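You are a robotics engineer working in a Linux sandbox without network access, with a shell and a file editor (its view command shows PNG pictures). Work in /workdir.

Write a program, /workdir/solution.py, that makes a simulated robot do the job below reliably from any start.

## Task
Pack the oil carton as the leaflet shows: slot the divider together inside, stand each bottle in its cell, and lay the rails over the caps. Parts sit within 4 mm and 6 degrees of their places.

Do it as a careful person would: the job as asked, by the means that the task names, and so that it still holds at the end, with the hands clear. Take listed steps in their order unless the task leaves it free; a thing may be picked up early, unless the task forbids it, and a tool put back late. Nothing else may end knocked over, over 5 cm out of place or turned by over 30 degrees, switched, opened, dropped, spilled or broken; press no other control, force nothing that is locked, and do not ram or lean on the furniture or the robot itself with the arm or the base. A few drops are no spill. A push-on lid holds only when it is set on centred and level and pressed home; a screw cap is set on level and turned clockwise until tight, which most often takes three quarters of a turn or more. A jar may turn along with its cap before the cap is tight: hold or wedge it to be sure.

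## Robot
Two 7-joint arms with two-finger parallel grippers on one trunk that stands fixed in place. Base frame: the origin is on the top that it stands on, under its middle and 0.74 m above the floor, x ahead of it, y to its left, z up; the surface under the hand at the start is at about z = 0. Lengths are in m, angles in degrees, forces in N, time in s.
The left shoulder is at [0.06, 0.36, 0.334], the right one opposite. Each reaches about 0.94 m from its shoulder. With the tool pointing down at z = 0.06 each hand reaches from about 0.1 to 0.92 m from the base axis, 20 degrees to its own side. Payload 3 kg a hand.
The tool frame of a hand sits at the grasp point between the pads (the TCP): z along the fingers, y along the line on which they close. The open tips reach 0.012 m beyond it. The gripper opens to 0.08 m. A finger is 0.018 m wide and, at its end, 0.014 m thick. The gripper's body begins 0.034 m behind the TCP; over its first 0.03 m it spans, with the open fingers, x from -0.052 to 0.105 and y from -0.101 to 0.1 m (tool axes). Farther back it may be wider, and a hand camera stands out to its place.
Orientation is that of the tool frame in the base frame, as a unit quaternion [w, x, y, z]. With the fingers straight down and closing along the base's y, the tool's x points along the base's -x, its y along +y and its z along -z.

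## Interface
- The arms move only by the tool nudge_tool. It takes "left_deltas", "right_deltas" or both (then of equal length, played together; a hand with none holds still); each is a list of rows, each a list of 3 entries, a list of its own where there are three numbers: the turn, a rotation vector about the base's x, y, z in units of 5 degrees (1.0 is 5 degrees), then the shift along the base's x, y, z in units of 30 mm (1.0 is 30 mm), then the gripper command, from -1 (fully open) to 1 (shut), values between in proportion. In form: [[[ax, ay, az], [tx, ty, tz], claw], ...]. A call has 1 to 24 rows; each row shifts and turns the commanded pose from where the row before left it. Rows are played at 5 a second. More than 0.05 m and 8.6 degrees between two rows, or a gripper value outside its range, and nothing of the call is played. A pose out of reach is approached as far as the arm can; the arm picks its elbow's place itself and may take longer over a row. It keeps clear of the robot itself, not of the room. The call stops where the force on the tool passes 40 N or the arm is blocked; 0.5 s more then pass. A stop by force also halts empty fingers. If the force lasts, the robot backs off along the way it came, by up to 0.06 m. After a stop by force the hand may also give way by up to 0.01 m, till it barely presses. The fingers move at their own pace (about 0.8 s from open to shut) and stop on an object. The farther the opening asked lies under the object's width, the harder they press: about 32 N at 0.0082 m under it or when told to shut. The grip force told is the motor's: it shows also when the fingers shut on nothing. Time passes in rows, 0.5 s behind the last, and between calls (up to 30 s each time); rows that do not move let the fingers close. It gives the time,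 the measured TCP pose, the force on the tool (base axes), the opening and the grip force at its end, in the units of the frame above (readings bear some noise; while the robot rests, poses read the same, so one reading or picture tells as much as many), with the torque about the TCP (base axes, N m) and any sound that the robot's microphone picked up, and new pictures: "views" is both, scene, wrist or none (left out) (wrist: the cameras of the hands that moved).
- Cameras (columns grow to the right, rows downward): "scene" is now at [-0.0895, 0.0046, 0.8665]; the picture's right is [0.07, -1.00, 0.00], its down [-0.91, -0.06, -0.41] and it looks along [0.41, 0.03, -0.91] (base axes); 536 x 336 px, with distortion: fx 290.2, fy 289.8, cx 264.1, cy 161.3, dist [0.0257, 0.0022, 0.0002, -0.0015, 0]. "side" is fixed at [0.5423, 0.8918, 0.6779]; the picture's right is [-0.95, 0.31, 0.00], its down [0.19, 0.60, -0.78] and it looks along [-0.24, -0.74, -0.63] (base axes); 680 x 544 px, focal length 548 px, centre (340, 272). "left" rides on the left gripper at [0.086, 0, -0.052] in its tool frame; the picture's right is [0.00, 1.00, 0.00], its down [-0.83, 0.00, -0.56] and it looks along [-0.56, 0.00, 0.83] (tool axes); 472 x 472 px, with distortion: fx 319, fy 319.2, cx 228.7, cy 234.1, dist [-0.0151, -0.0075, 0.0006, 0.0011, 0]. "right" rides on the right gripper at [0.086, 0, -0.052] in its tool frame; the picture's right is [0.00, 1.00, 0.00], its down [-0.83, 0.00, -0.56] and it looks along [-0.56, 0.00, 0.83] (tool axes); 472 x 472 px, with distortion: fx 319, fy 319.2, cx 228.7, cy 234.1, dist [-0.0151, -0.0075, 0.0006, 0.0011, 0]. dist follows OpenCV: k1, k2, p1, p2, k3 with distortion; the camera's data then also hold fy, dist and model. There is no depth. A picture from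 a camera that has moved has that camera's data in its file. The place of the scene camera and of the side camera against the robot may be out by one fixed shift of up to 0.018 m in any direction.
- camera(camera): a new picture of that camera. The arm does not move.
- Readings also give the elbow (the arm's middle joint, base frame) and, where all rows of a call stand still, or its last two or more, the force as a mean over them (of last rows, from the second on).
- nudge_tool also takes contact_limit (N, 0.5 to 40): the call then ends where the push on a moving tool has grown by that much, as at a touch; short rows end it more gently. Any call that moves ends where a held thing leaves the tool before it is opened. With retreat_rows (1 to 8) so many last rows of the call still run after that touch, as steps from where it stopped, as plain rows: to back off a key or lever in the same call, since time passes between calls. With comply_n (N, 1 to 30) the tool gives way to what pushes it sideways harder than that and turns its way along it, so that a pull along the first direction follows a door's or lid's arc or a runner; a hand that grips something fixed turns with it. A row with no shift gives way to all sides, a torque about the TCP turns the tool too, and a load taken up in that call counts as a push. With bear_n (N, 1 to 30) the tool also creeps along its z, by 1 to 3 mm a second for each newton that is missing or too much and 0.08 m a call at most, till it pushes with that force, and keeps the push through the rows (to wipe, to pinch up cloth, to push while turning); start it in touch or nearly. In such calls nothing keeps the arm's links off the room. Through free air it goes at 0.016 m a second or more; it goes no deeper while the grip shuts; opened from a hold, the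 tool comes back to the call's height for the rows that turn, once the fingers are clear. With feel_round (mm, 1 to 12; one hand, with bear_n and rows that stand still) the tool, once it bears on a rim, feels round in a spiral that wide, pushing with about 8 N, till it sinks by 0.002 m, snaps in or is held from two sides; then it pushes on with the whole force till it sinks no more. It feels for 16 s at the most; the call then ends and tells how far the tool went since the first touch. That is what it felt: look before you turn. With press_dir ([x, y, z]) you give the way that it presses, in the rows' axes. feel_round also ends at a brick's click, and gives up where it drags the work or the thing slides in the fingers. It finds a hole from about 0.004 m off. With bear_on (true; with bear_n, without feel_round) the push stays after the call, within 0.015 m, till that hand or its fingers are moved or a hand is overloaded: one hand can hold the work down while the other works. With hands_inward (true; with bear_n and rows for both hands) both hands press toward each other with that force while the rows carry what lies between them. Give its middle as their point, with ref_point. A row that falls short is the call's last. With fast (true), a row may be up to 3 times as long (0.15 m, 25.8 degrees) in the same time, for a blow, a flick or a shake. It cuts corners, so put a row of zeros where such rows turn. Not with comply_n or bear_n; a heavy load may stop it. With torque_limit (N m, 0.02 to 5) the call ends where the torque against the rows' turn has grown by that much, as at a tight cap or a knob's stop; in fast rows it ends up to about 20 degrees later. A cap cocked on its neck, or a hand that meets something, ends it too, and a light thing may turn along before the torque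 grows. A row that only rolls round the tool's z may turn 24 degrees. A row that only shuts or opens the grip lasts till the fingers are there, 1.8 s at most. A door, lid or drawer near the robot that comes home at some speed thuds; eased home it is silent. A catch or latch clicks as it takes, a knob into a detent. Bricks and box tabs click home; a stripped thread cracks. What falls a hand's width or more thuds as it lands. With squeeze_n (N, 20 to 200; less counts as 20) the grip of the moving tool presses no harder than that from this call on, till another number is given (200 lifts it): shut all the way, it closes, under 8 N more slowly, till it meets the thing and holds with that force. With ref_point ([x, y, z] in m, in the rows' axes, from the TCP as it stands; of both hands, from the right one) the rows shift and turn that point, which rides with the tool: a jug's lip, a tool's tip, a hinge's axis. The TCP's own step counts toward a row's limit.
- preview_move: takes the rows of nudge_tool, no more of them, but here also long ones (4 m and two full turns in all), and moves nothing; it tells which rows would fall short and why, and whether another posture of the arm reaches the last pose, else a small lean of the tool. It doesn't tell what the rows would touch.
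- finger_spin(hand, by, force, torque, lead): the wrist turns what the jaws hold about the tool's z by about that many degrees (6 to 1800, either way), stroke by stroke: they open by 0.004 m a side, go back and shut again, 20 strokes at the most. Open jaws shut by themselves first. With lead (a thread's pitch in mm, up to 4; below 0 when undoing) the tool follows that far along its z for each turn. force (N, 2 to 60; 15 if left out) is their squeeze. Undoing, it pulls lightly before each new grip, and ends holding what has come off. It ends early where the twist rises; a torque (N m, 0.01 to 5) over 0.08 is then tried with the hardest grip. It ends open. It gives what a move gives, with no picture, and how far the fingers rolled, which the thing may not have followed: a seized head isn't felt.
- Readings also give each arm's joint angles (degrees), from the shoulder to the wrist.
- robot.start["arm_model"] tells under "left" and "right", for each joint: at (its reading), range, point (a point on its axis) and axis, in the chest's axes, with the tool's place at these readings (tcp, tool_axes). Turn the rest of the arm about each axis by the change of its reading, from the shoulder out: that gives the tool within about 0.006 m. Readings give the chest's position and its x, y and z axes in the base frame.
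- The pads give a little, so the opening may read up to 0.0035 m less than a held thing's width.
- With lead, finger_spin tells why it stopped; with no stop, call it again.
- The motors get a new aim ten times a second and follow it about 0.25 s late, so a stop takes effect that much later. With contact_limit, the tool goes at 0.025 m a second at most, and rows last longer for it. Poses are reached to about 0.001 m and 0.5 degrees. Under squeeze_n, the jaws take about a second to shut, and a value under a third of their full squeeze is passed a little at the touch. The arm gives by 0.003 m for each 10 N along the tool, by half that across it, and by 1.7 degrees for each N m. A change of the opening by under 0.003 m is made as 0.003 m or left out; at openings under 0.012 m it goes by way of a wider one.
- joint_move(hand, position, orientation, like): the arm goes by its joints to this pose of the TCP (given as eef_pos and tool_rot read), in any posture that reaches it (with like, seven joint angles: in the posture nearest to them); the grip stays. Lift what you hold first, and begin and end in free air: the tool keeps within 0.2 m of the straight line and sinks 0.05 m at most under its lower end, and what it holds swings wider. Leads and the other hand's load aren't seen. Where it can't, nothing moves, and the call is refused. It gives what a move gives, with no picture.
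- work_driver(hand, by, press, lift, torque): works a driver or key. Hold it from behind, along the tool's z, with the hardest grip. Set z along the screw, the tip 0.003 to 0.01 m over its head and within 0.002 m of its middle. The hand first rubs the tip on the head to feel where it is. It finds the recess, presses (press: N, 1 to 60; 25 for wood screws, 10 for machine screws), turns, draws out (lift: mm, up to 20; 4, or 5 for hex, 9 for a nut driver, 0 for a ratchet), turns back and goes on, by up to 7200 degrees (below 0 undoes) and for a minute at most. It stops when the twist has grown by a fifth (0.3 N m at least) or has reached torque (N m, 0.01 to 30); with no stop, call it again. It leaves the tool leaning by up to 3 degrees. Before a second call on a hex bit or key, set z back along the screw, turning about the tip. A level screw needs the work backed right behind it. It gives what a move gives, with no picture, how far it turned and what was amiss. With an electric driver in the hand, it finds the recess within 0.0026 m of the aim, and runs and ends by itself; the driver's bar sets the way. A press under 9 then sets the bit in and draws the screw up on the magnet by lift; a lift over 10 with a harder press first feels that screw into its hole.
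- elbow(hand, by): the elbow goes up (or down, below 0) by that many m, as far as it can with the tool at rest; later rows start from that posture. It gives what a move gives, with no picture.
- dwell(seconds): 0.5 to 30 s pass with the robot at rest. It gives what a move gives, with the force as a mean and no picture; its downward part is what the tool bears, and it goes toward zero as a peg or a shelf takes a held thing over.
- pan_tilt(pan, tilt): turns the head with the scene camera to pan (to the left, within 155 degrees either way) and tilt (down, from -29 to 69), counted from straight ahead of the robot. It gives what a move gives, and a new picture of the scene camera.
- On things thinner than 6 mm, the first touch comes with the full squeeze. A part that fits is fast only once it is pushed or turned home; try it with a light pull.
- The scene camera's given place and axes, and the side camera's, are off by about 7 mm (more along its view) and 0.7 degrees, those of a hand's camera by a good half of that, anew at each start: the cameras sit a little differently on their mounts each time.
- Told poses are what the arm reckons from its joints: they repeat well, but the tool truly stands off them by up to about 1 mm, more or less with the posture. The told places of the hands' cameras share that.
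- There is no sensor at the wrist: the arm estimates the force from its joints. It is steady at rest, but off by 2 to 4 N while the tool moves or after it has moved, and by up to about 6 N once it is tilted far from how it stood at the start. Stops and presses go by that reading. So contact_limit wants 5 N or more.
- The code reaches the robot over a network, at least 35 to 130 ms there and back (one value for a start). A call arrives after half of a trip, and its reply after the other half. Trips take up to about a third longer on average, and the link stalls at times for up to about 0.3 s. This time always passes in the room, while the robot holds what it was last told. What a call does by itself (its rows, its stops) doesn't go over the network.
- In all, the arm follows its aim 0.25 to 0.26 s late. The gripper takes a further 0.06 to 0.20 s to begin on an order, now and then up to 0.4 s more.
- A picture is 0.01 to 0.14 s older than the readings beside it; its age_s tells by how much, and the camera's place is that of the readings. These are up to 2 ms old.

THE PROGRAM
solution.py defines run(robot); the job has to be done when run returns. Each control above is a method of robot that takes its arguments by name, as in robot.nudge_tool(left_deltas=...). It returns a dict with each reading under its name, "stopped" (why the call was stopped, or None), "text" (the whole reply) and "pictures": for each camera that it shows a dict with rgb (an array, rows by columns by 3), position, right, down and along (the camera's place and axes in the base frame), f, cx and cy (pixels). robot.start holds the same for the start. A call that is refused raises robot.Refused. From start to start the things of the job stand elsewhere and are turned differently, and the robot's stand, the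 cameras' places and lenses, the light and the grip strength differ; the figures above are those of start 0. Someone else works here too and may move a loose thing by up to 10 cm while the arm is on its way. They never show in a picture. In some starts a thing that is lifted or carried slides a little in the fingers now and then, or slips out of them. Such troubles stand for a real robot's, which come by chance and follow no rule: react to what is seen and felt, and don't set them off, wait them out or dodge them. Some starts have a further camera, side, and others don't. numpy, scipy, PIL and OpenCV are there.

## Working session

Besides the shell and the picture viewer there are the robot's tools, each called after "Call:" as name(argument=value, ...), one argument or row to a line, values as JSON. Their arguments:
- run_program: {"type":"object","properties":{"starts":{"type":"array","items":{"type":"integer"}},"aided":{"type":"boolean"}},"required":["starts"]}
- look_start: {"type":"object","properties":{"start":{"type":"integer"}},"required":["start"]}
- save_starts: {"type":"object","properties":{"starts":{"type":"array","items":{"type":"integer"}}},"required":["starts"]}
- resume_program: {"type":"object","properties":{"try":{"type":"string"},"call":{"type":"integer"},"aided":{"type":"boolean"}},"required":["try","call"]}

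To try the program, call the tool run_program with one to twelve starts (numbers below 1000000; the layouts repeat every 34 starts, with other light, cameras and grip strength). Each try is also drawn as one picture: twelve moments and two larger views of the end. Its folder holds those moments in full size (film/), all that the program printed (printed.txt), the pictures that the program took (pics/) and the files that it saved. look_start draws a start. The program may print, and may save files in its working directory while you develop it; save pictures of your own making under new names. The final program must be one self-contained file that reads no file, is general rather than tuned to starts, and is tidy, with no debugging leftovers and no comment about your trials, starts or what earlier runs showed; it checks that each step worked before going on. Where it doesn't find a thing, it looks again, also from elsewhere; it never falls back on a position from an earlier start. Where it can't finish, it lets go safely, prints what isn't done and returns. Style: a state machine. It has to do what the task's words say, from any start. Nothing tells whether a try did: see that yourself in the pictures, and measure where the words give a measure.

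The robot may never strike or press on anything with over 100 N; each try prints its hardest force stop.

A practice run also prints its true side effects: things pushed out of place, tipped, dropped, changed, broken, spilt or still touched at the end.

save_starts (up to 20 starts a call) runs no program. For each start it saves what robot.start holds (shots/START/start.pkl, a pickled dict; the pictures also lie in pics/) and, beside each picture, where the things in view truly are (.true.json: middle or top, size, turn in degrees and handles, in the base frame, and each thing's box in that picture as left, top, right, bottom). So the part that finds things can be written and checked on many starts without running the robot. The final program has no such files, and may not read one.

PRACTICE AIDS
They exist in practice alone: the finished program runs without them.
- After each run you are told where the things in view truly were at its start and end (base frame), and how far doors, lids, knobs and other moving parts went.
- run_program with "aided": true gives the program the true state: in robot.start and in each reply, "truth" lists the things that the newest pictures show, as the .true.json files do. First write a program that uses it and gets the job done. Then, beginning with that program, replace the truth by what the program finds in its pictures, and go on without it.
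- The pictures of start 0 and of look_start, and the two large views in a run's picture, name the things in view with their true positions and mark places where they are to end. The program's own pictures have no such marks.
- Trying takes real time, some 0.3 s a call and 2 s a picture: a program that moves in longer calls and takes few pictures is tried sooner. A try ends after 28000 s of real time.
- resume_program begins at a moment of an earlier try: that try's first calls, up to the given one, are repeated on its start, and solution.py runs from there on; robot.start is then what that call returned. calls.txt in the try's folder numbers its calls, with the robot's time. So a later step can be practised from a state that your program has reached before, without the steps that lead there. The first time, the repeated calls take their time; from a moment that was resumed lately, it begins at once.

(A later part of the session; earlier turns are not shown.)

```bash
cd /workdir && sed -n 1,330p src/f_scene.py
```

```text
# ---------------------------------------------------------------- what is known of the table

@dataclass(eq=False)
class Slot:
    """A place in the carton, given in the carton's frame."""
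    kind: str
    frame: np.ndarray
    filled: bool = False
    tries: int = 0


@dataclass(eq=False)
class Part:
    """A part that is not packed yet. Its frame lies under its middle, x along its length.

    slot is given for a part that sits badly in that slot. A strip is astray if it lies or leans anyhow.
    """
    kind: str
    frame: np.ndarray
    rack_index: int = None
    slot: Slot = None
    failures: int = 0
    set_aside: bool = False
    astray: bool = False

    @property
    def fallen(self):
        return self.astray or not is_upright(self.frame)

    def middle(self):
        return apply(self.frame, part_size(self.kind)[2] / 2 * UP)


def leaflet_slots():
    """The places of all parts, in the leaflet's order."""
    def slot(kind, x, y, z=CARTON_FLOOR, yaw=0):
        return Slot(kind, spot_pose((x * CELL_PITCH, y * CELL_PITCH, yaw), z))
    rail_z = CARTON_FLOOR + BOTTLE_HEIGHT + RAIL_WALL - RAIL[2]
    return ([slot("long", 0, y) for y in (-0.5, 0.5)]
            + [slot("short", x, 0, yaw=90) for x in (0, -1, 1)]
            + [slot("blue", x, y) for x in (-1.5, 1.5) for y in (-1, 1)]
            + [slot("green", x, y) for x in (-0.5, 0.5) for y in (-1, 1)]
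            + [slot("orange", x, 0) for x in (-1.5, -0.5, 0.5, 1.5)]
            + [slot("rail", 0, y, rail_z) for y in (0, -1, 1)])


def part_size(kind):
    if kind in COLOURS:
        return np.array([2 * BOTTLE_RADIUS, 2 * BOTTLE_RADIUS, BOTTLE_HEIGHT])
    return RAIL if kind == "rail" else np.array([STRIP_LENGTH[kind], STRIP_THICKNESS, STRIP_HEIGHT])


def part_blocks(kind, frame):
    if kind in COLOURS:
        return [standing(frame, (2 * radius, 2 * radius, height), rounded=True, margin=0.004)
                for radius, height in ((BOTTLE_RADIUS, BOTTLE_SHOULDER + 0.007), (CAP_RADIUS, BOTTLE_HEIGHT))]
    return [standing(frame, part_size(kind), margin=0.002)]


def part_points(kind):
    if kind in COLOURS:
        return bottle_hull()[::2]
    length, width, height = part_size(kind)
    return lattice(np.linspace(-length / 2, length / 2, 9), (-width / 2, width / 2), (0, height))


def part_hull(kind, frame):
    return apply(frame, part_points(kind))


class Scene:
    def __init__(self):
        self.carton = self.rack = self.leaflet = None
        self.wall = NEAREST_WALL
        self.racked = list(range(len(RACK_ORDER)))
        self.loose = []
        self.slots = leaflet_slots()

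    def frame_of(self, slot):
        return spot_pose(self.carton) @ slot.frame

    def move_carton(self, spot):
        """Takes the carton's new spot; it looks the same after half a turn, so its ends are kept."""
        yaw = spot[2] if self.carton is None else self.carton[2] + wrap(spot[2] - self.carton[2], 180)
        self.carton = np.r_[spot[:2], yaw]

    def carton_hull(self):
        return apply(spot_pose(self.carton), box_corners(CARTON))

    def in_carton(self, frame):
        return (np.abs((inverse(spot_pose(self.carton)) @ frame)[:2, 3]) < CARTON[:2] / 2).all()

    def in_rack(self, frame):
        return self.rack is not None and (np.abs((inverse(spot_pose(self.rack)) @ frame)[:2, 3]) < RACK[:2] / 2).all()

    def cell_at(self, frame):
        """The bottle's slot in which the frame lies, or None."""
        return next((slot for slot in self.slots if slot.kind in COLOURS
                     and np.linalg.norm((self.frame_of(slot) - frame)[:2, 3]) < 0.012), None)

    def next_slot(self):
        return next((slot for slot in self.slots if not slot.filled), None)

    def misses(self, kind):
        """Tells whether fewer parts of the kind are known than their empty slots need."""
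        return sum(part.kind == kind for part in self.loose) < len(self.empty(kind))

    def empty(self, kind):
        return [slot for slot in self.slots if slot.kind == kind and not slot.filled]

    def packed(self, kinds):
        return [slot for slot in self.slots if slot.filled and slot.kind in kinds]

    def top_layer(self):
        """The packed rails, and the packed bottles that have no rail over them."""
        rails = self.packed(("rail",))
        bare = [slot for slot in self.packed(COLOURS) if all(rail.frame[1, 3] != slot.frame[1, 3] for rail in rails)]
        return [Part(slot.kind, self.frame_of(slot), slot=slot) for slot in rails + bare]

    def packed_hulls(self):
        """Hulls of the packed parts that stand out over the carton's rim."""
        cap = np.vstack([ring(CAP_RADIUS, BOTTLE_HEIGHT), ring(CAP_RADIUS, CARTON[2] - CARTON_FLOOR)])
        return ([apply(self.frame_of(slot), cap) for slot in self.packed(COLOURS)]
                + [part_hull("rail", self.frame_of(slot)) for slot in self.packed(("rail",))])

    def take(self, part):
        self.loose.remove(part)
        self.racked = [i for i in self.racked if i != part.rack_index]

    def settle(self, part):
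        """Counts a part that lies in its slot as packed."""
        self.take(part)
        part.slot.filled = True

    def leave(self, part):
        self.loose.append(part)
        if part.rack_index is not None:
            self.racked.append(part.rack_index)

    def blocks(self, without=None):
        blocks = [standing(pose((self.wall + 0.1, 0, 0)), (0.2, 2.4, 1.2), margin=0.015)]
        if self.leaflet is None:
            blocks += [standing(pose((0.35, 0, 0)), (0.7, 1.8, 0.1)), standing(pose((0.66, 0, 0)), (0.2, 1.8, 0.27))]
        else:
            blocks += [standing(leaflet_frame(self.leaflet), (LEAFLET[0], width, depth), (LEAFLET[0] / 2, 0, -depth), margin=0.007)
                       for width, depth in ((LEAFLET[1], 0.01), (LEAFLET[1] - 0.06, 0.12))]
        if self.carton is not None:
            frame, (length, width, height) = spot_pose(self.carton), CARTON
            for side in (-1, 1):
                blocks += [standing(frame, (0.012, width, height), (side * (length / 2 - 0.006), 0, 0)),
                           standing(frame, (length, 0.012, height), (0, side * (width / 2 - 0.006), 0))]
        if self.rack is not None:
            blocks.append(standing(spot_pose(self.rack), RACK))
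        for part in self.loose:
            if part is not without:
                blocks += part_blocks(part.kind, part.frame)
        for slot in self.slots:
            if slot.filled:
                blocks += part_blocks(slot.kind, self.frame_of(slot))
        return blocks

    def sights(self):
        """The known things as boxes of their true size, for telling what they hide in a picture."""
        frame, (length, width, height) = spot_pose(self.carton), CARTON
        blocks = FIXED_BLOCKS + [standing(spot_pose(self.rack), RACK * (1, 1, 0.2))]
        for side in (-1, 1):
            blocks += [standing(spot_pose(self.rack), RACK * (0.1, 1, 1), (side * RACK_BARS, 0, 0)),
                       standing(frame, (0.009, width, height), (side * (length - 0.009) / 2, 0, 0)),
                       standing(frame, (length, CARTON_WALL, height), (0, side * (width - CARTON_WALL) / 2, 0))]
        parts = [part for part in self.loose if not part.astray]
        parts += [Part(slot.kind, self.frame_of(slot)) for slot in self.slots if slot.filled]
        tops = [standing(part.frame, RAIL * (1, 1, 0.02), RAIL * UP) for part in parts if part.kind == "rail"]
        return blocks + tops + [block for part in parts for block in part_blocks(part.kind, part.frame)]

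    def edge_maps(self, views):
        leaflet = apply(leaflet_frame(self.leaflet), lattice((0, 1), (-0.5, 0.5), (0,)) * (*LEAFLET, 0))
        return [EdgeMap(view.without([leaflet]), self.sights()) for view in views]

    def free_frames(self, part):
        """Frames on the table at which the part would lie well clear of everything, the roomiest first."""
        blocks = FIXED_BLOCKS[1:] + self.blocks(part) + [standing(spot_pose(self.carton), CARTON)]
        yaws = (0,) if part.kind in COLOURS else range(0, 180, 30)
        leftmost = max([NARROWEST_TABLE - 0.1, self.carton[1], self.rack[1]] + [other.frame[1, 3] for other in self.loose])
        frames = np.array([spot_pose(spot) for spot in lattice(np.arange(0.2, 0.56, 0.025), np.arange(-0.6, leftmost, 0.025), yaws)])
        points = part_points(part.kind)[::2] @ frames[:, :3, :3].swapaxes(1, 2) + frames[:, None, :3, 3]
        gaps = np.min([block.distance(points.reshape(-1, 3)).reshape(len(frames), -1).min(1) for block in blocks], axis=0)
        return [frames[i] for i in np.argsort(-gaps) if gaps[i] > 0.025]


# ---------------------------------------------------------------- choosing grips

@dataclass
class Hold:
    """A pose of the tool in a part's frame. The penalty tells how ill it suits for taking the part on to the carton."""
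    frame: np.ndarray
    cost: float
    penalty: float = 0.0


class Grip(Enum):
    PROPER = auto()     # as the part goes into the carton
    ACROSS = auto()     # across the whole width of a fallen part
    PRESS = auto()      # closed fingertips on top of a fallen part


@dataclass
class Handling:
    """How one kind of part is handled."""
    kind: str
    holds: list
    turns: tuple        # yaws under which the part looks the same
    drops: tuple        # heights over its seat at which it may be let go
    hover: float        # height of its foot while it is carried
    opening: float      # opening to take it
    release: float      # opening to let it go
    width: tuple        # range of the opening while it is held
    engaged: float      # height over its seat under which it finds its own way down
    clasp: float = 0.0  # opening asked while it is held
    squeeze: float = 200
    sink: float = 0.0   # how far beyond the hold the fingertips feel for what the part lies on
    rolls: tuple = (0,)  # turns about its top edge that the closing fingers may give a strip
    grip: Grip = Grip.PROPER

    def frames(self):
        return [hold.frame for hold in self.holds]


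def handling(kind):
    if kind in COLOURS:
        tilts = ((10, 0), (0, 0.1), (20, 0.6), (30, 2), (45, 5), (60, 7), (75, 9), (90, 11),
                 (-12, 2), (-25, 5), (-40, 7), (-50, 8), (-60, 10), (-75, 11), (-90, 11))
        holds = [Hold(tool_pose((0, 0, 0.087), 0, tilt), cost) for tilt, cost in tilts]
        return Handling(kind, holds, tuple(range(0, 360, 15)), (0.0008,), 0.118, 0.042, 0.031, (0.015, 0.025), 0.02)
    if kind == "rail":
        tilts = ((10, 0), (0, 0.3), (20, 0.8), (28, 1.8), (34, 3), (-12, 3), (45, 7))
        places = ((0.015, 0), (0.0, 1), (0.035, 2), (0.055, 8), (0.075, 10), (-0.02, 10), (-0.05, 12), (-0.075, 14))
        holds = [Hold(tool_pose((-along, 0, RAIL[2] - 0.0008), 0, tilt), cost + 40 * abs(along - 0.015), penalty)
                 for tilt, cost in tilts for along, penalty in places if tilt < 40 or along < -0.04]
        return Handling(kind, holds, (0, 180), (0.0008,), 0.16, 0.042, 0.039, (0.0278, 0.034), 0.005, 0.0265, 20)
    tilts = ((15, 0), (8, 0.6), (0, 1.2), (24, 1.5), (33, 3))
    holds = [Hold(tool_pose((0, 0, STRIP_HEIGHT - depth), 0, tilt), cost + extra)
             for tilt, cost in tilts for depth, extra in ((0.009, 0), (0.003, 0.8), (0.0, 1.4)) if tilt < 30 or depth < 0.005]
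    return Handling(kind, holds, (0, 180), (0.001, 0.005, 0.01), 0.118, 0.022, 0.014, (0.0008, 0.005), 0.03)


def righting(kind):
    """The proper holds of a strip, also off its middle, for one that leans and is righted by the closing fingers."""
    how = handling(kind)
    places = {"long": (0, -0.03, 0.03, -0.07, 0.07), "short": (0, -0.048, 0.048)}[kind]
    holds = [Hold(shifted(hold.frame, (along, 0, 0)), hold.cost + 60 * abs(along)) for hold in how.holds for along in places]
    return replace(how, holds=holds, rolls=(0, -14, 14, -28, 28))


def across(kind):
    """Holds round a fallen bottle's body, or lightly on the two long edges of a fallen strip."""
    how = replace(handling(kind), grip=Grip.ACROSS)
    if kind in COLOURS:
        holds = [Hold(tool_pose((0, 0, z), 0, tilt) @ pose((0, 0, -0.005)), 100 * abs(z - 0.035), 10 * (not 0 < tilt < 80))
                 for z, tilt in lattice((0.012, 0.03, 0.047), (50, 70, 90, 110, 130, -50, -70, -90, -110, -130))]
        return replace(how, holds=holds, opening=0.056, release=0.052, width=(0.035, 0.043))
    face = pose(STRIP_HEIGHT / 2 * UP, turn([90, 0, 0]))
    places = {"long": (0.025, 0.072, 0.09), "short": (0.01, 0.06)}[kind]
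    holds = []
    for along, side, yaw, tilt in lattice(places, (-1, 1), (0, 180), range(-45, 46, 15)):
        frame = face @ tip_pose((side * along, 0, 0.003), yaw, tilt)
        covers_middle = side * apply(frame, (0, 0, -0.07))[0] < 0.055
        holds.append(Hold(frame, abs(tilt) / 10 + 30 * along, 10 * covers_middle))
    return replace(how, holds=holds, opening=0.076, release=0.076, width=(0.058, 0.064), clasp=0.06, squeeze=20, sink=0.009)


def pressing(part):
    """Holds in which the closed fingertips stand on a lying part."""
    if part.kind in COLOURS:
        axis, places = part.frame[:3, 2], apply(part.frame, [0.03 * UP]) + BOTTLE_RADIUS * UP
    else:
        axis, places = part.frame[:3, 0], part.middle() + np.outer((-0.44, -0.3, 0, 0.3, 0.44), STRIP_LENGTH[part.kind] * part.frame[:3, 0])
    holds = [Hold(inverse(part.frame) @ tip_pose(place + 0.004 * UP, heading(axis) + yaw, tilt), abs(tilt) / 10)
             for place in places for yaw, tilt in lattice((0, 90, 180, 270), range(-60, 61, 15))]
    return replace(handling(part.kind), holds=holds, turns=(0,), drops=(0,), opening=0, release=0, sink=0.012, grip=Grip.PRESS)


@dataclass
class Option:
    """A way to stand over a part or a place: the part's frame, the hold, and the posture after the shift lift."""
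    cost: float
    frame: np.ndarray
    hold: int
    opening: float
    joints: np.ndarray
    drop: float
    lift: np.ndarray


@dataclass
class Move:
    """One part's way to a slot of the carton or, without a slot, to a free frame on the table."""
    cost: float
    arm: Arm
    part: Part
    how: Handling
    pick: Option
    goal: np.ndarray
    slot: Slot = None
    place: Option = None
    attempts: int = 0
    tried: list = field(default_factory=list)

    @property
    def hold(self):
        return self.how.holds[self.pick.hold].frame


SWINGS = ((0.0,), (-45.0, 45.0), (-80.0, 80.0))
EFFORTS = [(swings, slant) for swings in SWINGS[:2] for slant in (0.0, 0.08)] + [(SWINGS[2], 0.0)]
EASY_COST = 8.0
HARD_COST = 12.0
STANDOFF = 0.035
LOOKING_OPENING = 0.04


def way_up(tool):
    """The steepest direction in which the tool's pads can slide off what is between them."""
    return unit(UP - tool[2, 1] * tool[:3, 1])


def backed_off(tool, by=STANDOFF):
    return shifted(tool, by * way_up(tool))
```

```bash
cd /workdir && sed -n 330,570p src/f_scene.py
```

```text
def withdrawn(tool, frame):
    """The pose of a tool that has held a strip at the frame across its width and has backed away from its face."""
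    return shifted(tool, -0.06 * np.sign(frame[:3, 1] @ tool[:3, 2]) * frame[:3, 1])


def options(space, how, frame, holds, opening, drops=(0.0,), swings=(0.0,), slant=0.0):
    """All ways in which the arm can take or leave a part at the frame, the cheapest first.

    With a slant, the hand hovers that much farther from its shoulder instead of straight over the part.
    """
    combos = list(itertools.product(range(len(holds)), how.turns, drops))
    frames = [frame @ spot_pose((0, 0, yaw)) for _, yaw, _ in combos]
    low = np.array([shifted(f, drop * UP) @ holds[i] for f, (i, _, drop) in zip(frames, combos)])
    outward = slant * unit(frame[:2, 3] - space.arm.chain.shoulder[:2])
    rise = max(how.hover - part_hull(how.kind, frame)[:, 2].min(), 0.07)
    lifts = np.array([(*outward, rise - drop) for _, _, drop in combos])
    ways = np.linspace([STANDOFF * way_up(tool) for tool in low], lifts, 3) if slant or frame[2, 2] < 0.999 else [lifts]
    stops = [low] + [np.array([shifted(tool, by) for tool, by in zip(low, way)]) for way in ways]
    openings = [opening] + [max(opening, LOOKING_OPENING)] * (len(ways) - 1) + [FULL_OPENING]
    costs, joints = space.rate(stops, [hand_points(opening) for opening in openings], swings)
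    tips = lattice((-1, 1), (-1, 1), (1,)) * (FINGERTIP + (0, opening / 2 + 0.02, 0))
    costs[(tips @ low[:, 2, :3].T + low[:, 2, 3]).min(0) < 0.002 - how.sink] = np.inf
    found = [Option(2 * cost / len(stops) + 80 * drop + 15 * slant, f, i, opening, q, drop, lift)
             for cost, f, (i, _, drop), q, lift in zip(costs, frames, combos, joints, lifts) if np.isfinite(cost)
             and (not slant or space.is_clear(part_hull(how.kind, f) + np.linspace(STANDOFF * UP, lift, 8)[:, None]))]
    return sorted(found, key=lambda option: option.cost)


def travel(start, goal):
    return np.abs(np.subtract(goal, start)).max(-1) / 100


def cheapest(moves):
    return min((move for move in moves if move is not None), key=lambda move: move.cost, default=None)


class Planner:
    """Chooses the part, the arm, the grip and the posture for each move."""

    def __init__(self, arms, scene):
        self.arms, self.scene = arms, scene

    def other(self, arm):
        return self.arms[arm is self.arms[0]]

    def space(self, arm, without=None):
        """The arm's room while the other arm is parked."""
        strips = [part for part in self.scene.loose if part.kind in STRIP_LENGTH and part is not without]
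        edges = [part_hull(part.kind, part.frame) for part in strips if without is not None and without.fallen]
        return Space(arm, self.other(arm).chain, self.other(arm).parked, self.scene.blocks(without), edges)

    def picks(self, arm, part, how, swings=(0.0,), slant=0.0):
        opening = how.release if self.scene.in_carton(part.frame) else how.opening
        space, edge, found = self.space(arm, part), pose((STRIP_HEIGHT - 0.008) * UP), []
        for roll in how.rolls:
            frame = part.frame @ edge @ pose(axes=turn([roll, 0, 0])) @ inverse(edge)
            if frame[2, 2] >= part.frame[2, 2] - 0.01:
                found += [replace(pick, cost=pick.cost + abs(roll) / 10)
                          for pick in options(space, how, frame, how.frames(), opening, swings=swings, slant=slant)]
        return sorted(found, key=lambda pick: pick.cost)

    def moves(self, arm, part, how, goals, swings=(0.0,), slant=0.0):
        """The arm's ways of taking the part to the goals, which are frames with a cost of their own."""
        picks = self.picks(arm, part, how, swings, slant)[:60]
        used, space = sorted({pick.hold for pick in picks}), self.space(arm, part)
        for goal, extra in goals if picks else ():
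            places = options(space, how, goal, [how.holds[i].frame for i in used], how.release, how.drops, swings)
            for pick in picks:
                rest = [place.cost + travel(pick.joints, place.joints) for place in places if used[place.hold] == pick.hold]
                if rest:
                    hold = how.holds[pick.hold]
                    cost = pick.cost + min(rest) + 0.7 * travel(arm.joints, pick.joints) + 2 * part.failures
                    yield Move(cost + extra + hold.cost + hold.penalty * self.scene.in_carton(goal), arm, part, how, pick, goal)

    def best_move(self, parts, goals, holding=handling):
        """The cheapest move of one of the parts to one of the goals, or None."""
        best = None
        for effort in EFFORTS if goals else ():
            best = cheapest([best] + [move for arm in self.arms for part in parts
                                      for move in self.moves(arm, part, holding(part.kind), goals, *effort)])
            if best is not None and best.cost < EASY_COST + goals[0][1]:
                break
        return best

    def spare_goals(self, part, away_from=()):
        """Free frames, each with the cost of taking the part from there to a slot of its kind; the cheapest first."""
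        slot = min((slot for slot in self.scene.slots if slot.kind == part.kind), key=lambda slot: slot.filled)
        seat, tried, goals = self.scene.frame_of(slot), [], []
        for frame in self.scene.free_frames(part):
            out = [np.linalg.norm(frame[:2, 3] - arm.chain.shoulder[:2]) for arm in self.arms]
            crowded = any(np.linalg.norm(frame[:2, 3] - other[:2, 3]) < 0.22 for other in away_from)
            known = any((np.abs(wrap(pose_spot(frame) - spot, 180)) < (0.11, 0.11, 50)).all() for spot in tried)
            if 0.33 < min(out) < 0.55 and not crowded and not known:
                tried.append(pose_spot(frame))
                move = cheapest(move for arm in self.arms for move in
                                self.moves(arm, Part(part.kind, frame), handling(part.kind), [(seat, 0)]))
                if move is not None:
                    goals.append((frame, move.cost))
                if len(tried) == 24:
                    break
        return sorted(goals, key=lambda goal: goal[1])[:12]

    def lying_goals(self, part, spare):
        """Frames at the spare goals where a fallen part would lie handy, each with its cost; the cheapest first."""
        how, goals = across(part.kind), []
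        holds = [hold.frame for hold in how.holds if not hold.penalty]
        for (frame, _), yaw in itertools.product(spare[:5], range(0, 360, 90)):
            frame = laid(part.kind, (*frame[:2, 3], yaw))
            costs = [pick.cost for arm in self.arms for pick in options(self.space(arm, part), how, frame, holds, how.opening)]
            if costs and self.space(self.arms[0], part).is_clear(part_hull(part.kind, frame)):
                goals.append((frame, HARD_COST + min(costs)))
        return sorted(goals, key=lambda goal: goal[1])[:8]

    def plan(self, slot, parts):
        """The next move towards filling the slot with one of the parts. What is astray or would get hemmed in comes first."""
        urgent = [part for part in self.scene.loose if part.astray or slot.kind in COLOURS and self.gets_hemmed_in(part)]
        for part in sorted(urgent, key=lambda part: part in parts):
            move = self.fetch(slot, [part]) if part in parts else self.best_move([part], self.spare_goals(part))
            if move is None and not part.astray:
                move = self.clear_around([part])
            if move is not None:
                return move
        rest = [part for part in parts if not part.astray]
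        return self.fetch(slot, rest) or self.clear_around(parts)

    def fetch(self, slot, parts):
        """The move that takes one of the parts straight to the slot or, if that is hard, to a handier place first."""
        move = self.best_move(parts, [(self.scene.frame_of(slot), 0)])
        if move is not None:
            move.slot = slot
        movable = [part for part in parts if part.kind not in STRIP_LENGTH and (move is None or not part.set_aside)]
        if movable and (move is None or move.cost > HARD_COST):
            move = cheapest([move, self.best_move(movable, self.spare_goals(movable[0]))])
        for part in parts:
            if move is None and part.fallen:
                move = (self.rescue_bottle(part) if part.kind in COLOURS else self.rescue_strip(part, slot)) or self.drag(part)
        return move

    def rescue_bottle(self, part):
        """A move that stands a fallen bottle up, or lays it down where it is easier to take; or None."""
        spare = self.spare_goals(part)
        lying = self.lying_goals(part, spare)
        return self.best_move([part], spare + lying, across) or self.best_move([part], lying)

    def rescue_strip(self, part, slot):
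        """A move that rights a fallen strip, offers it to the other hand, or lays it down where it is easier to take; or None."""
        seat, how = self.scene.frame_of(slot), across(part.kind)
        move = self.best_move([part], [(seat, 0)], righting)
        if move is not None:
            return replace(move, slot=slot)
        moves = [Move(pick.cost + how.holds[pick.hold].cost + how.holds[pick.hold].penalty, arm, part, how, pick, seat, slot)
                 for arm in self.arms for swings in SWINGS[:2] for pick in self.picks(arm, part, how, swings)]
        for move in sorted(moves, key=lambda move: move.cost)[:6]:
            if self.meeting(move, move.hold) is not None:
                return move
        return self.best_move([part], self.lying_goals(part, self.spare_goals(part)), across) if moves else None

    def meeting(self, move, hold):
        """The posture in which the move's arm holds out its strip, and the other arm's move from there on; or None."""
        giver, taker, how = move.arm, self.other(move.arm), handling(move.part.kind)
        usable = {place.hold for swings in SWINGS for place in
                  options(self.space(taker, move.part), how, move.goal, how.frames(), how.release, how.drops, swings)}
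        frames = np.array([spot_pose((x, y, yaw), 0.24) @ pose(axes=turn([roll, 0, 0])) for x, y, yaw, roll in
                           lattice((0.3, 0.42), (-0.1, 0.1), range(0, 360, 30), (-55, -35, 35, 55))])
        hand = [hand_points(FULL_OPENING)]
        costs, postures = self.space(giver, move.part).rate([frames @ hold], hand)
        reach = [self.space(taker, move.part).rate([frames @ spot_pose((0, 0, yaw)) @ how.holds[0].frame], hand)[0] for yaw in how.turns]
        rough, found = costs + np.min(reach, axis=0), []
        for i in np.argsort(rough)[:min(12, np.isfinite(rough).sum())]:
            space = Space(taker, giver.chain, postures[i], self.scene.blocks(move.part))
            onward = cheapest(replace(move, cost=costs[i] + pick.cost + how.holds[pick.hold].cost, arm=taker, how=how, pick=pick)
                              for pick in options(space, how, frames[i], how.frames(), how.opening) if pick.hold in usable)
            found += [] if onward is None else [(postures[i], onward)]
        return next((item for item in sorted(found, key=lambda item: item[1].cost) if self.can_withdraw(*item)), None)

    def can_withdraw(self, posture, onward):
        """Tells whether the arm that holds out a strip in the posture gets away once the other has taken it."""
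        taker, giver, frame = onward.arm, self.other(onward.arm), onward.pick.frame
        gripping, _ = taker.chain.solve((frame @ onward.hold)[None], onward.pick.joints[None])
        away, reached = giver.chain.solve(withdrawn(giver.chain.forward(posture)[0][0], frame)[None], posture[None])
        space = Space(giver, taker.chain, gripping[0], self.scene.blocks(onward.part) + part_blocks(onward.part.kind, frame))
        hand = hand_points(FULL_OPENING)
        return reached[0] and space.room(away, hand)[0] > 0.005 and space.route(away[0], giver.parked, hand) is not None

    def drag(self, part):
        """A move that slides a lying part along the table to where it can be taken across its width, or None."""
        hull, is_bottle = part_hull(part.kind, part.frame), part.kind in COLOURS
        if hull[:, 2].max() > 0.05 or not is_bottle and abs(part.frame[2, 1]) < 0.8:
            return None
        bearings = heading(part.frame[:, 2 if is_bottle else 0]) + np.arange(0, 360, 180 if is_bottle else 45)
        blocks = FIXED_BLOCKS[1:] + self.scene.blocks(part)
        for distance, bearing in itertools.product(np.arange(0.03, 0.22, 0.03), bearings):
            path = np.linspace(0, distance + 0.02, 10)[:, None] * spot_pose((0, 0, bearing))[:3, 0]
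            gaps = np.array([[block.distance(hull + shift).min() for block in blocks] for shift in path])
            if (gaps < np.minimum(gaps[0], 0) - 0.003).any() or not self.can_take(part, distance * unit(path[-1])):
                continue
            move = cheapest(move for arm in self.arms for swings in SWINGS[:2]
                            for move in self.moves(arm, part, pressing(part), [(shifted(part.frame, path[-1]), 0)], swings)
                            if self.space(arm, part).is_clear(apply(part.frame @ move.hold, hand_points(0)) + path[:, None]))
            if move is not None:
                return move
        return None

    def can_take(self, part, shift):
        """Tells whether the part, once it is shifted, can be taken across its width with ease."""
        how = across(part.kind)
        return any(pick.cost < EASY_COST for arm in self.arms
                   for pick in options(self.space(arm, part), how, shifted(part.frame, shift), how.frames(), how.opening))

    def gets_hemmed_in(self, part):
        """Tells whether the part stands so near the carton that it could hardly be taken once that is full."""
        full = copy.copy(self.scene)
        if part.slot is not None or part.set_aside or np.linalg.norm(part.frame[:2, 3] - full.carton[:2]) > 0.25:
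            return False
        full.loose, full.slots = [], [replace(slot, filled=True) for slot in full.slots]
        how, later = handling(part.kind), Planner(self.arms, full)
        holds = [hold.frame for hold in how.holds if hold.cost < EASY_COST]
        picks = (pick for swings in SWINGS for arm in self.arms
                 for pick in options(later.space(arm), how, part.frame, holds, how.opening, swings=swings))
        return not any(pick.cost < HARD_COST for pick in picks)

    def clear_around(self, parts):
        """A move that takes the nearest loose neighbour of the parts out of their way, or None."""
        def distance(other):
            return min(np.linalg.norm(other.frame[:2, 3] - part.frame[:2, 3]) for part in parts)

        frames = [part.frame for part in parts] + [spot_pose(self.scene.carton)]
        for other in sorted(self.scene.loose, key=distance):
            if 0 < distance(other) < 0.25 and other.kind not in STRIP_LENGTH and other.slot is None and not other.set_aside:
                move = self.best_move([other], self.spare_goals(other, frames))
                if move is not None:
                    return move
        return None
```

```bash
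cd /workdir && cat src/g_crew.py; cat t39.py; cat build.py; cat devhook.py
```

```text
# ---------------------------------------------------------------- moving about

class Crew:
    """Moves the arms about the scene, one at a time, and takes pictures with them."""

    def __init__(self, arms, scene):
        self.arms, self.scene = arms, scene

    def other(self, arm):
        return self.arms[arm is self.arms[0]]

    def space(self, arm):
        other = self.other(arm)
        held = [] if other.load is None else part_blocks(other.load.part.kind, other.tool @ other.load.in_hand)
        return Space(arm, other.chain, other.joints, self.scene.blocks() + held)

    @staticmethod
    def carried(arm):
        points = hand_points(arm.opening)
        return points if arm.load is None else np.vstack([points, arm.load.points()])

    def travel(self, arm, joints):
        """Moves an arm to a posture by a clear way; tells whether it got there."""
        if np.abs(joints - arm.joints).max() < 1:
            return True
        way = self.space(arm).route(arm.joints, joints, self.carried(arm))
        if way is None or len(way) > 1: say('route', arm.name, None if way is None else len(way), arm.joints, joints)  #D
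        if way is None:
            arm.barred.append(joints)
        for posture in way or ():
            start = arm.joints
            arrived = arm.swing(posture)
            if arm.stopped and not arm.lost_load():
                arm.bumps.append(arm.joints)
                arm.swing(start)
            if not arrived or arm.lost_load():
                return False
        return way is not None

    def park(self, arm):
        if np.abs(arm.joints - arm.parked).max() > 15 and not self.travel(arm, arm.parked):
            arm.rise_to(0.36)
            self.travel(arm, arm.parked)

    def go(self, arm, joints):
        self.park(self.other(arm))
        return self.travel(arm, joints)

    def look_at(self, arm, target, distance, yaws, tilts=(34, 25, 15, 5)):
        """A picture of the target from the handiest of the given directions, or None."""
        self.park(self.other(arm))
        mount = camera_mount(arm.eye.error)
        ways = list(itertools.product(yaws, tilts))
        goals = np.array([tool_pose(target, yaw, tilt) @ pose(-mount[:3, 3] - distance * mount[:3, 2]) for yaw, tilt in ways])
        costs, joints = self.space(arm).rate((goals,), (self.carried(arm),))
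        costs += travel(arm.joints, joints) + [0.08 * abs(tilts[0] - tilt) for _, tilt in ways]
        for i in np.argsort(costs)[:4]:
            if np.isfinite(costs[i]) and self.travel(arm, joints[i]):
                return arm.look().without(arm.load_hulls())
        return None

    def look_with(self, arms, target, *way):
        """A picture of the target by one of the arms, by choice the one on its side; or None."""
        views = (self.look_at(arm, target, *way) for arm in sorted(arms, key=lambda arm: -arm.side * target[1]))
        return next((view for view in views if view is not None), None)


# ---------------------------------------------------------------- measuring parts close by

@dataclass
class Load:
    """A held part, its frame in the tool, and the picture and the frame from when it was gripped."""
    part: Part
    how: Handling
    in_hand: np.ndarray
    reference: View
    gripped: np.ndarray
    shown: bool = True

    def points(self):
        return apply(self.in_hand, part_points(self.part.kind))

    def fits(self, opening):
        return self.how.width[0] < opening < self.how.width[1]

    def slide_to(self, in_hand):
        """How far the part has slid, at the most, if it now has that frame in the tool."""
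        return np.abs(part_hull(self.part.kind, inverse(self.gripped) @ in_hand) - part_points(self.part.kind)).max()

    def change(self, view, spread):
        """The held bottle's or rail's frame by comparing fits to the view and to the reference, and the fit's support."""
        before, _ = fit_held(self.reference, self.part.kind, self.gripped, spread)
        now, support = fit_held(view, self.part.kind, self.in_hand, spread, search=spread is SLID)
        return now @ inverse(before) @ self.gripped, support

    def measure(self, view, keen=False):
        """Finds how the part now sits between the pads. If keen, a bottle's lean counts too."""
        kind = self.part.kind
        if self.how.grip is Grip.ACROSS:
            return
        if self.part.astray:
            found, score = fit_gripped_strip(view, kind, self.gripped)
        elif kind in STRIP_LENGTH:
            found, score = track_strip(self.reference, self.gripped, view, kind, self.in_hand)
        else:
            found, score = self.change(view, SWUNG if kind == "rail" else SLID if keen else SHIFTED)
            say('shifts', self.slide_to(found) * 1000, round(score, 2))  #D
            if score < (0.85 if kind == "rail" else 0.45) or self.slide_to(found) > 0.0015:
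                found, score = self.change(view, SLID)
            if self.slide_to(found) < 0.0015:
                found = self.gripped
        change = inverse(self.gripped) @ found  #D
        say('held', round(score, 2), change[:3, 3] * 1000, turn_vector(change[:3, :3]), round(view.opening * 1000, 1))  #D
        self.shown = score > (0.4 if self.part.astray else 0.55)
        if self.shown:
            self.in_hand = found

    def hangs_askew(self):
        """Tells whether a rail has swung or slid so far that it had better be laid down and taken anew."""
        return self.part.kind == "rail" and (not self.shown or self.slide_to(self.in_hand) > 0.025)


def sight(view, part, close=True):
    """The part's frame as the view shows it near where it is expected, or None."""
    if part.kind in COLOURS:
        frame, score = fit_bottle(view, part.kind, part.frame)
    elif part.kind == "rail":
        frame, score = fit_rail(view, part.frame, LYING)
        if score < 0.75 and part.slot is not None:
            frame, score = max((frame, score + 0.1), fit_rail(view, part.frame, PERCHED), key=lambda item: item[1])
    elif part.slot is None:
        frame, score = fit_strip(view, part.kind, part.frame, (0.003 if close else 0.011, 0.005, 0, 0, 1.5))
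    else:
        frame, score = fit_strip(view, part.kind, part.frame, (0.002, 0.002, 0.004, 2, 0))
        if score < 0.7:
            frame, score = fit_strip(view, part.kind, shifted(part.frame, 0.02 * UP), (0.006, 0.003, 0.04, 16, 0))
    change = inverse(part.frame) @ frame  #D
    say('sight', part.kind, round(score, 2), change[:3, 3] * 1000, turn_vector(change[:3, :3]))  #D
    return frame if score > 0.55 else None


def is_seated(kind, frame, seat, within=0.003):
    """Tells whether a part at the frame sits in its seat, either way round."""
    error = inverse(seat) @ frame
    if error[0, 0] < 0:
        error = error @ spot_pose((0, 0, 180))
    if kind in COLOURS:
        return np.linalg.norm(error[:2, 3]) < within
    rise = (part_hull(kind, error) - part_points(kind))[:, 2].max()
    if kind in STRIP_LENGTH:
        return rise < 0.003 and np.linalg.norm(error[:2, 3]) < within + 0.001
    return rise < 0.005 and np.linalg.norm(error[:2, 3]) < within and abs(pose_spot(error)[2]) < 2


def shows_in_place(view, part):
    """Tells whether the view shows a good part of a packed bottle's or rail's top, and that where it was put."""
    top = ring(CAP_RADIUS, BOTTLE_HEIGHT) if part.kind in COLOURS else rail_outline(RAIL[1])[0]
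    frame = sight(view, part) if view.sees(apply(part.frame, top)).mean() > 0.3 else None
    return frame is not None and is_seated(part.kind, frame, part.frame)


# ---------------------------------------------------------------- ways into the carton

def strip_entry(kind, doubt):
    """Frames of a strip over its seat: one corner dips into its groove and goes up against the wall, then the other follows.

    doubt is how far off the strip may be along its length.
    """
    half, rim = STRIP_LENGTH[kind] / 2, CARTON[2] - CARTON_FLOOR

    def leaning(outward, height, rise):
        outward += np.sign(outward) * doubt
        return pose((-half - outward, 0, rim + height), turn([0, -np.degrees(rise / half / 2), 0])) @ pose((half, 0, 0))

    dipped, touching, level = leaning(-0.0017, -0.003, 0.007), leaning(0.001, -0.003, 0.007), leaning(0.001, -0.003, 0)
    return [leaning(-0.0017, 0.006, 0.007), dipped, dipped, touching, touching, level, level,
            leaning(0.0003, -0.005, 0), leaning(0.0002, -0.014, 0)]


def rail_entry(side):
    """Frames of a rail over its seat: one wall dips beside the caps and lines them up, then the other follows."""
    wall, caps = side * (RAIL[1] / 2 - RAIL_WALL), RAIL[2] - RAIL_WALL

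    def leaning(outward, height, roll):
        return pose((0, wall + side * outward, caps + height), turn([-side * roll, 0, 0])) @ pose((0, -wall, 0))

    dipped, touching, level = leaning(0.003, -0.003, 12), leaning(-0.001, -0.003, 12), leaning(-0.001, -0.003, 0)
    return [leaning(0.003, 0.006, 12), dipped, dipped, touching, touching, level, level, leaning(0, -0.007, 0)]


def entry(kind, attempt):
    """Frames, relative to the seat, through which a part goes in. The first is still clear of everything."""
    if kind in COLOURS:
        return [pose((0, 0, 0.1))]
    return rail_entry(1 if attempt % 2 else -1) if kind == "rail" else strip_entry(kind, 0.0015 * ((attempt - 1) % 3))
from dev import *
def scene_of(D,s,k=-1,filled=None):
    k=D['keep']['scene'][k]
    sc=Scene(); sc.carton,sc.rack,sc.leaflet,sc.wall=k['carton'],k['rack'],k['leaflet'],k['wall']; sc.loose=[Part(*p) for p in k['loose']]
    class R: start=st(s%34)
    arms=[Arm(R,h) for h in HANDS]
    for a in arms: a.joints=a.parked
    return sc,arms
if __name__=='__main__':
    blk=FIXED_BLOCKS[3]; n=0; bad=[]
    for f in sorted(glob.glob('runs/0[12][0-9]_start*/dev.pkl')):
        s=int(f.split('start')[1].split('/')[0]); D=pickle.load(open(f,'rb')); h='right'
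        Q=[r[h+'_joint angles'] for n,name,k,r in D['log'] if h+'_joint angles' in r]
        if not Q: continue
        t,c,r=Chain(st(s%34),h).balls(np.array(Q)); g=(blk.distance(c.reshape(-1,3)).reshape(len(Q),-1)-r).min(1)
        bad.append((round(g.min()*1000),f.split('/')[1],np.round(Q[g.argmin()])))
    for b in sorted(bad,key=lambda b:b[0])[:5]: print(b)
    D=pickle.load(open('runs/032_start46/dev.pkl','rb')); sc,arms=scene_of(D,46,0); a=arms[0]; crew=Crew(arms,sc)
    for q in ([-52.8,12.8,103.4,155.8,-42.7,-2.4,16.],[-67.8,39.,127.5,148.9,-44.3,30.8,16.9]):
        q=np.array(q); sp=crew.space(a); hand=hand_points(0.08); t=a.chain.forward(q)[0][0]
        print(t[:3,3],t[:3,2],'room',sp.room(q[None],hand),a.chain.low,a.chain.high); S=sp.stations(q,a.parked,hand); print(len(S)); print(S[:6].round()); print([round(sp.leg_room(q,x,hand)*1000,1) for x in S])
import glob,sys,re
s=''.join(open(f).read() for f in sorted(glob.glob('/workdir/src/*.py')))
if sys.argv[1]=='final':
    s=''.join(l for l in s.splitlines(True) if not l.rstrip().endswith('#D'))
    s=re.sub(r'\n{4,}','\n\n\n',s)
else:
    s+=open('/workdir/devhook.py').read()+''.join('\n'+a+'\n' for a in sys.argv[2:])
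compile(s,'solution.py','exec'); open('/workdir/solution.py','w').write(s)

import pickle, time, traceback, copy
np.set_printoptions(precision=2, suppress=True, linewidth=220)
MM = np.array([1000, 1000, 1])
DEV = {'views': [], 'keep': {}, 'job': None, 'calls': 0, 'out': None, 'last': None, 'state': ''}
def say(*a):
    if a[0] == '--':
        DEV['state'] = a[1]
        if a[1] in ('GRASP', 'RELEASE', 'VERIFY', 'APPROACH', 'CARRY'): return
    print('#%d v%d' % (DEV['calls'], len(DEV['views']) - 1), *[round(float(x), 4) if isinstance(x, (float, np.floating)) else x for x in a], file=DEV['out'], flush=True)
def keep(name, x):
    if isinstance(x, Scene): x = dict(carton=x.carton, rack=x.rack, leaflet=x.leaflet, wall=x.wall, loose=[(p.kind, p.frame.copy()) for p in x.loose])
    DEV['keep'].setdefault(name, []).append(copy.deepcopy(x))
def logged(arm, view):
    j = DEV['job']; m = j.move
    DEV['views'].append(dict(hand=arm.name, call=DEV['calls'], tool=view.tool, opening=view.opening, state=DEV['state'], kind=m.part.kind if m else None,
        in_hand=None if arm.load is None else arm.load.in_hand.copy(), carton=None if j.scene.carton is None else j.scene.carton.copy(), slot=None if m is None or m.slot is None else j.scene.slots.index(m.slot),
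        filled=[s.filled for s in j.scene.slots], truth=DEV['last'].get('truth'), pic={k: v for k, v in DEV['last']['pictures'][arm.name].items() if k != 'rgb'}))
    return view
class Spy:
    def __init__(s, robot): s.r = robot; s.start = robot.start; s.Refused = robot.Refused; s.log = []
    def __getattr__(s, name):
        def call(**k):
            DEV['calls'] += 1
            try: reply = getattr(s.r, name)(**k)
            except s.r.Refused as e:
                say('REFUSED', name, str(e)[:150]); raise
            DEV['last'] = reply
            s.log.append((DEV['calls'], name, k, {a: b for a, b in reply.items() if a not in ('pictures', 'text')}))
            odd = {a: b for a, b in reply.items() if b is not None and not (a in ('text', 'pictures', 'time', 'truth', 'taken') or 'joints allow' in a or 'so far' in a or 'every row' in a or a.startswith(('left_', 'right_', 'chest', 'head')))}
            if odd: say('NOTE', name, str(odd)[:230])
            return reply
        return call
def dev_run(robot):
    DEV['out'] = open('out.txt', 'w'); spy = Spy(robot); t = time.process_time()
    DEV['job'] = job = Job(spy)
    try:
        if 'preset' in globals(): preset(job)
        job.run()
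    except BaseException: say('CRASH', traceback.format_exc()); print('CRASH')
    import resource; say('END cpu', round(time.process_time() - t), 'MB', resource.getrusage(resource.RUSAGE_SELF).ru_maxrss // 1024, 'time', [l[3].get('time') for l in spy.log if l[3].get('time')][-1:])
    pickle.dump(dict(views=DEV['views'], keep=DEV['keep'], log=spy.log, eyes={a.name: (a.eye.error, a.eye.white) for a in job.arms}), open('dev.pkl', 'wb'))
```

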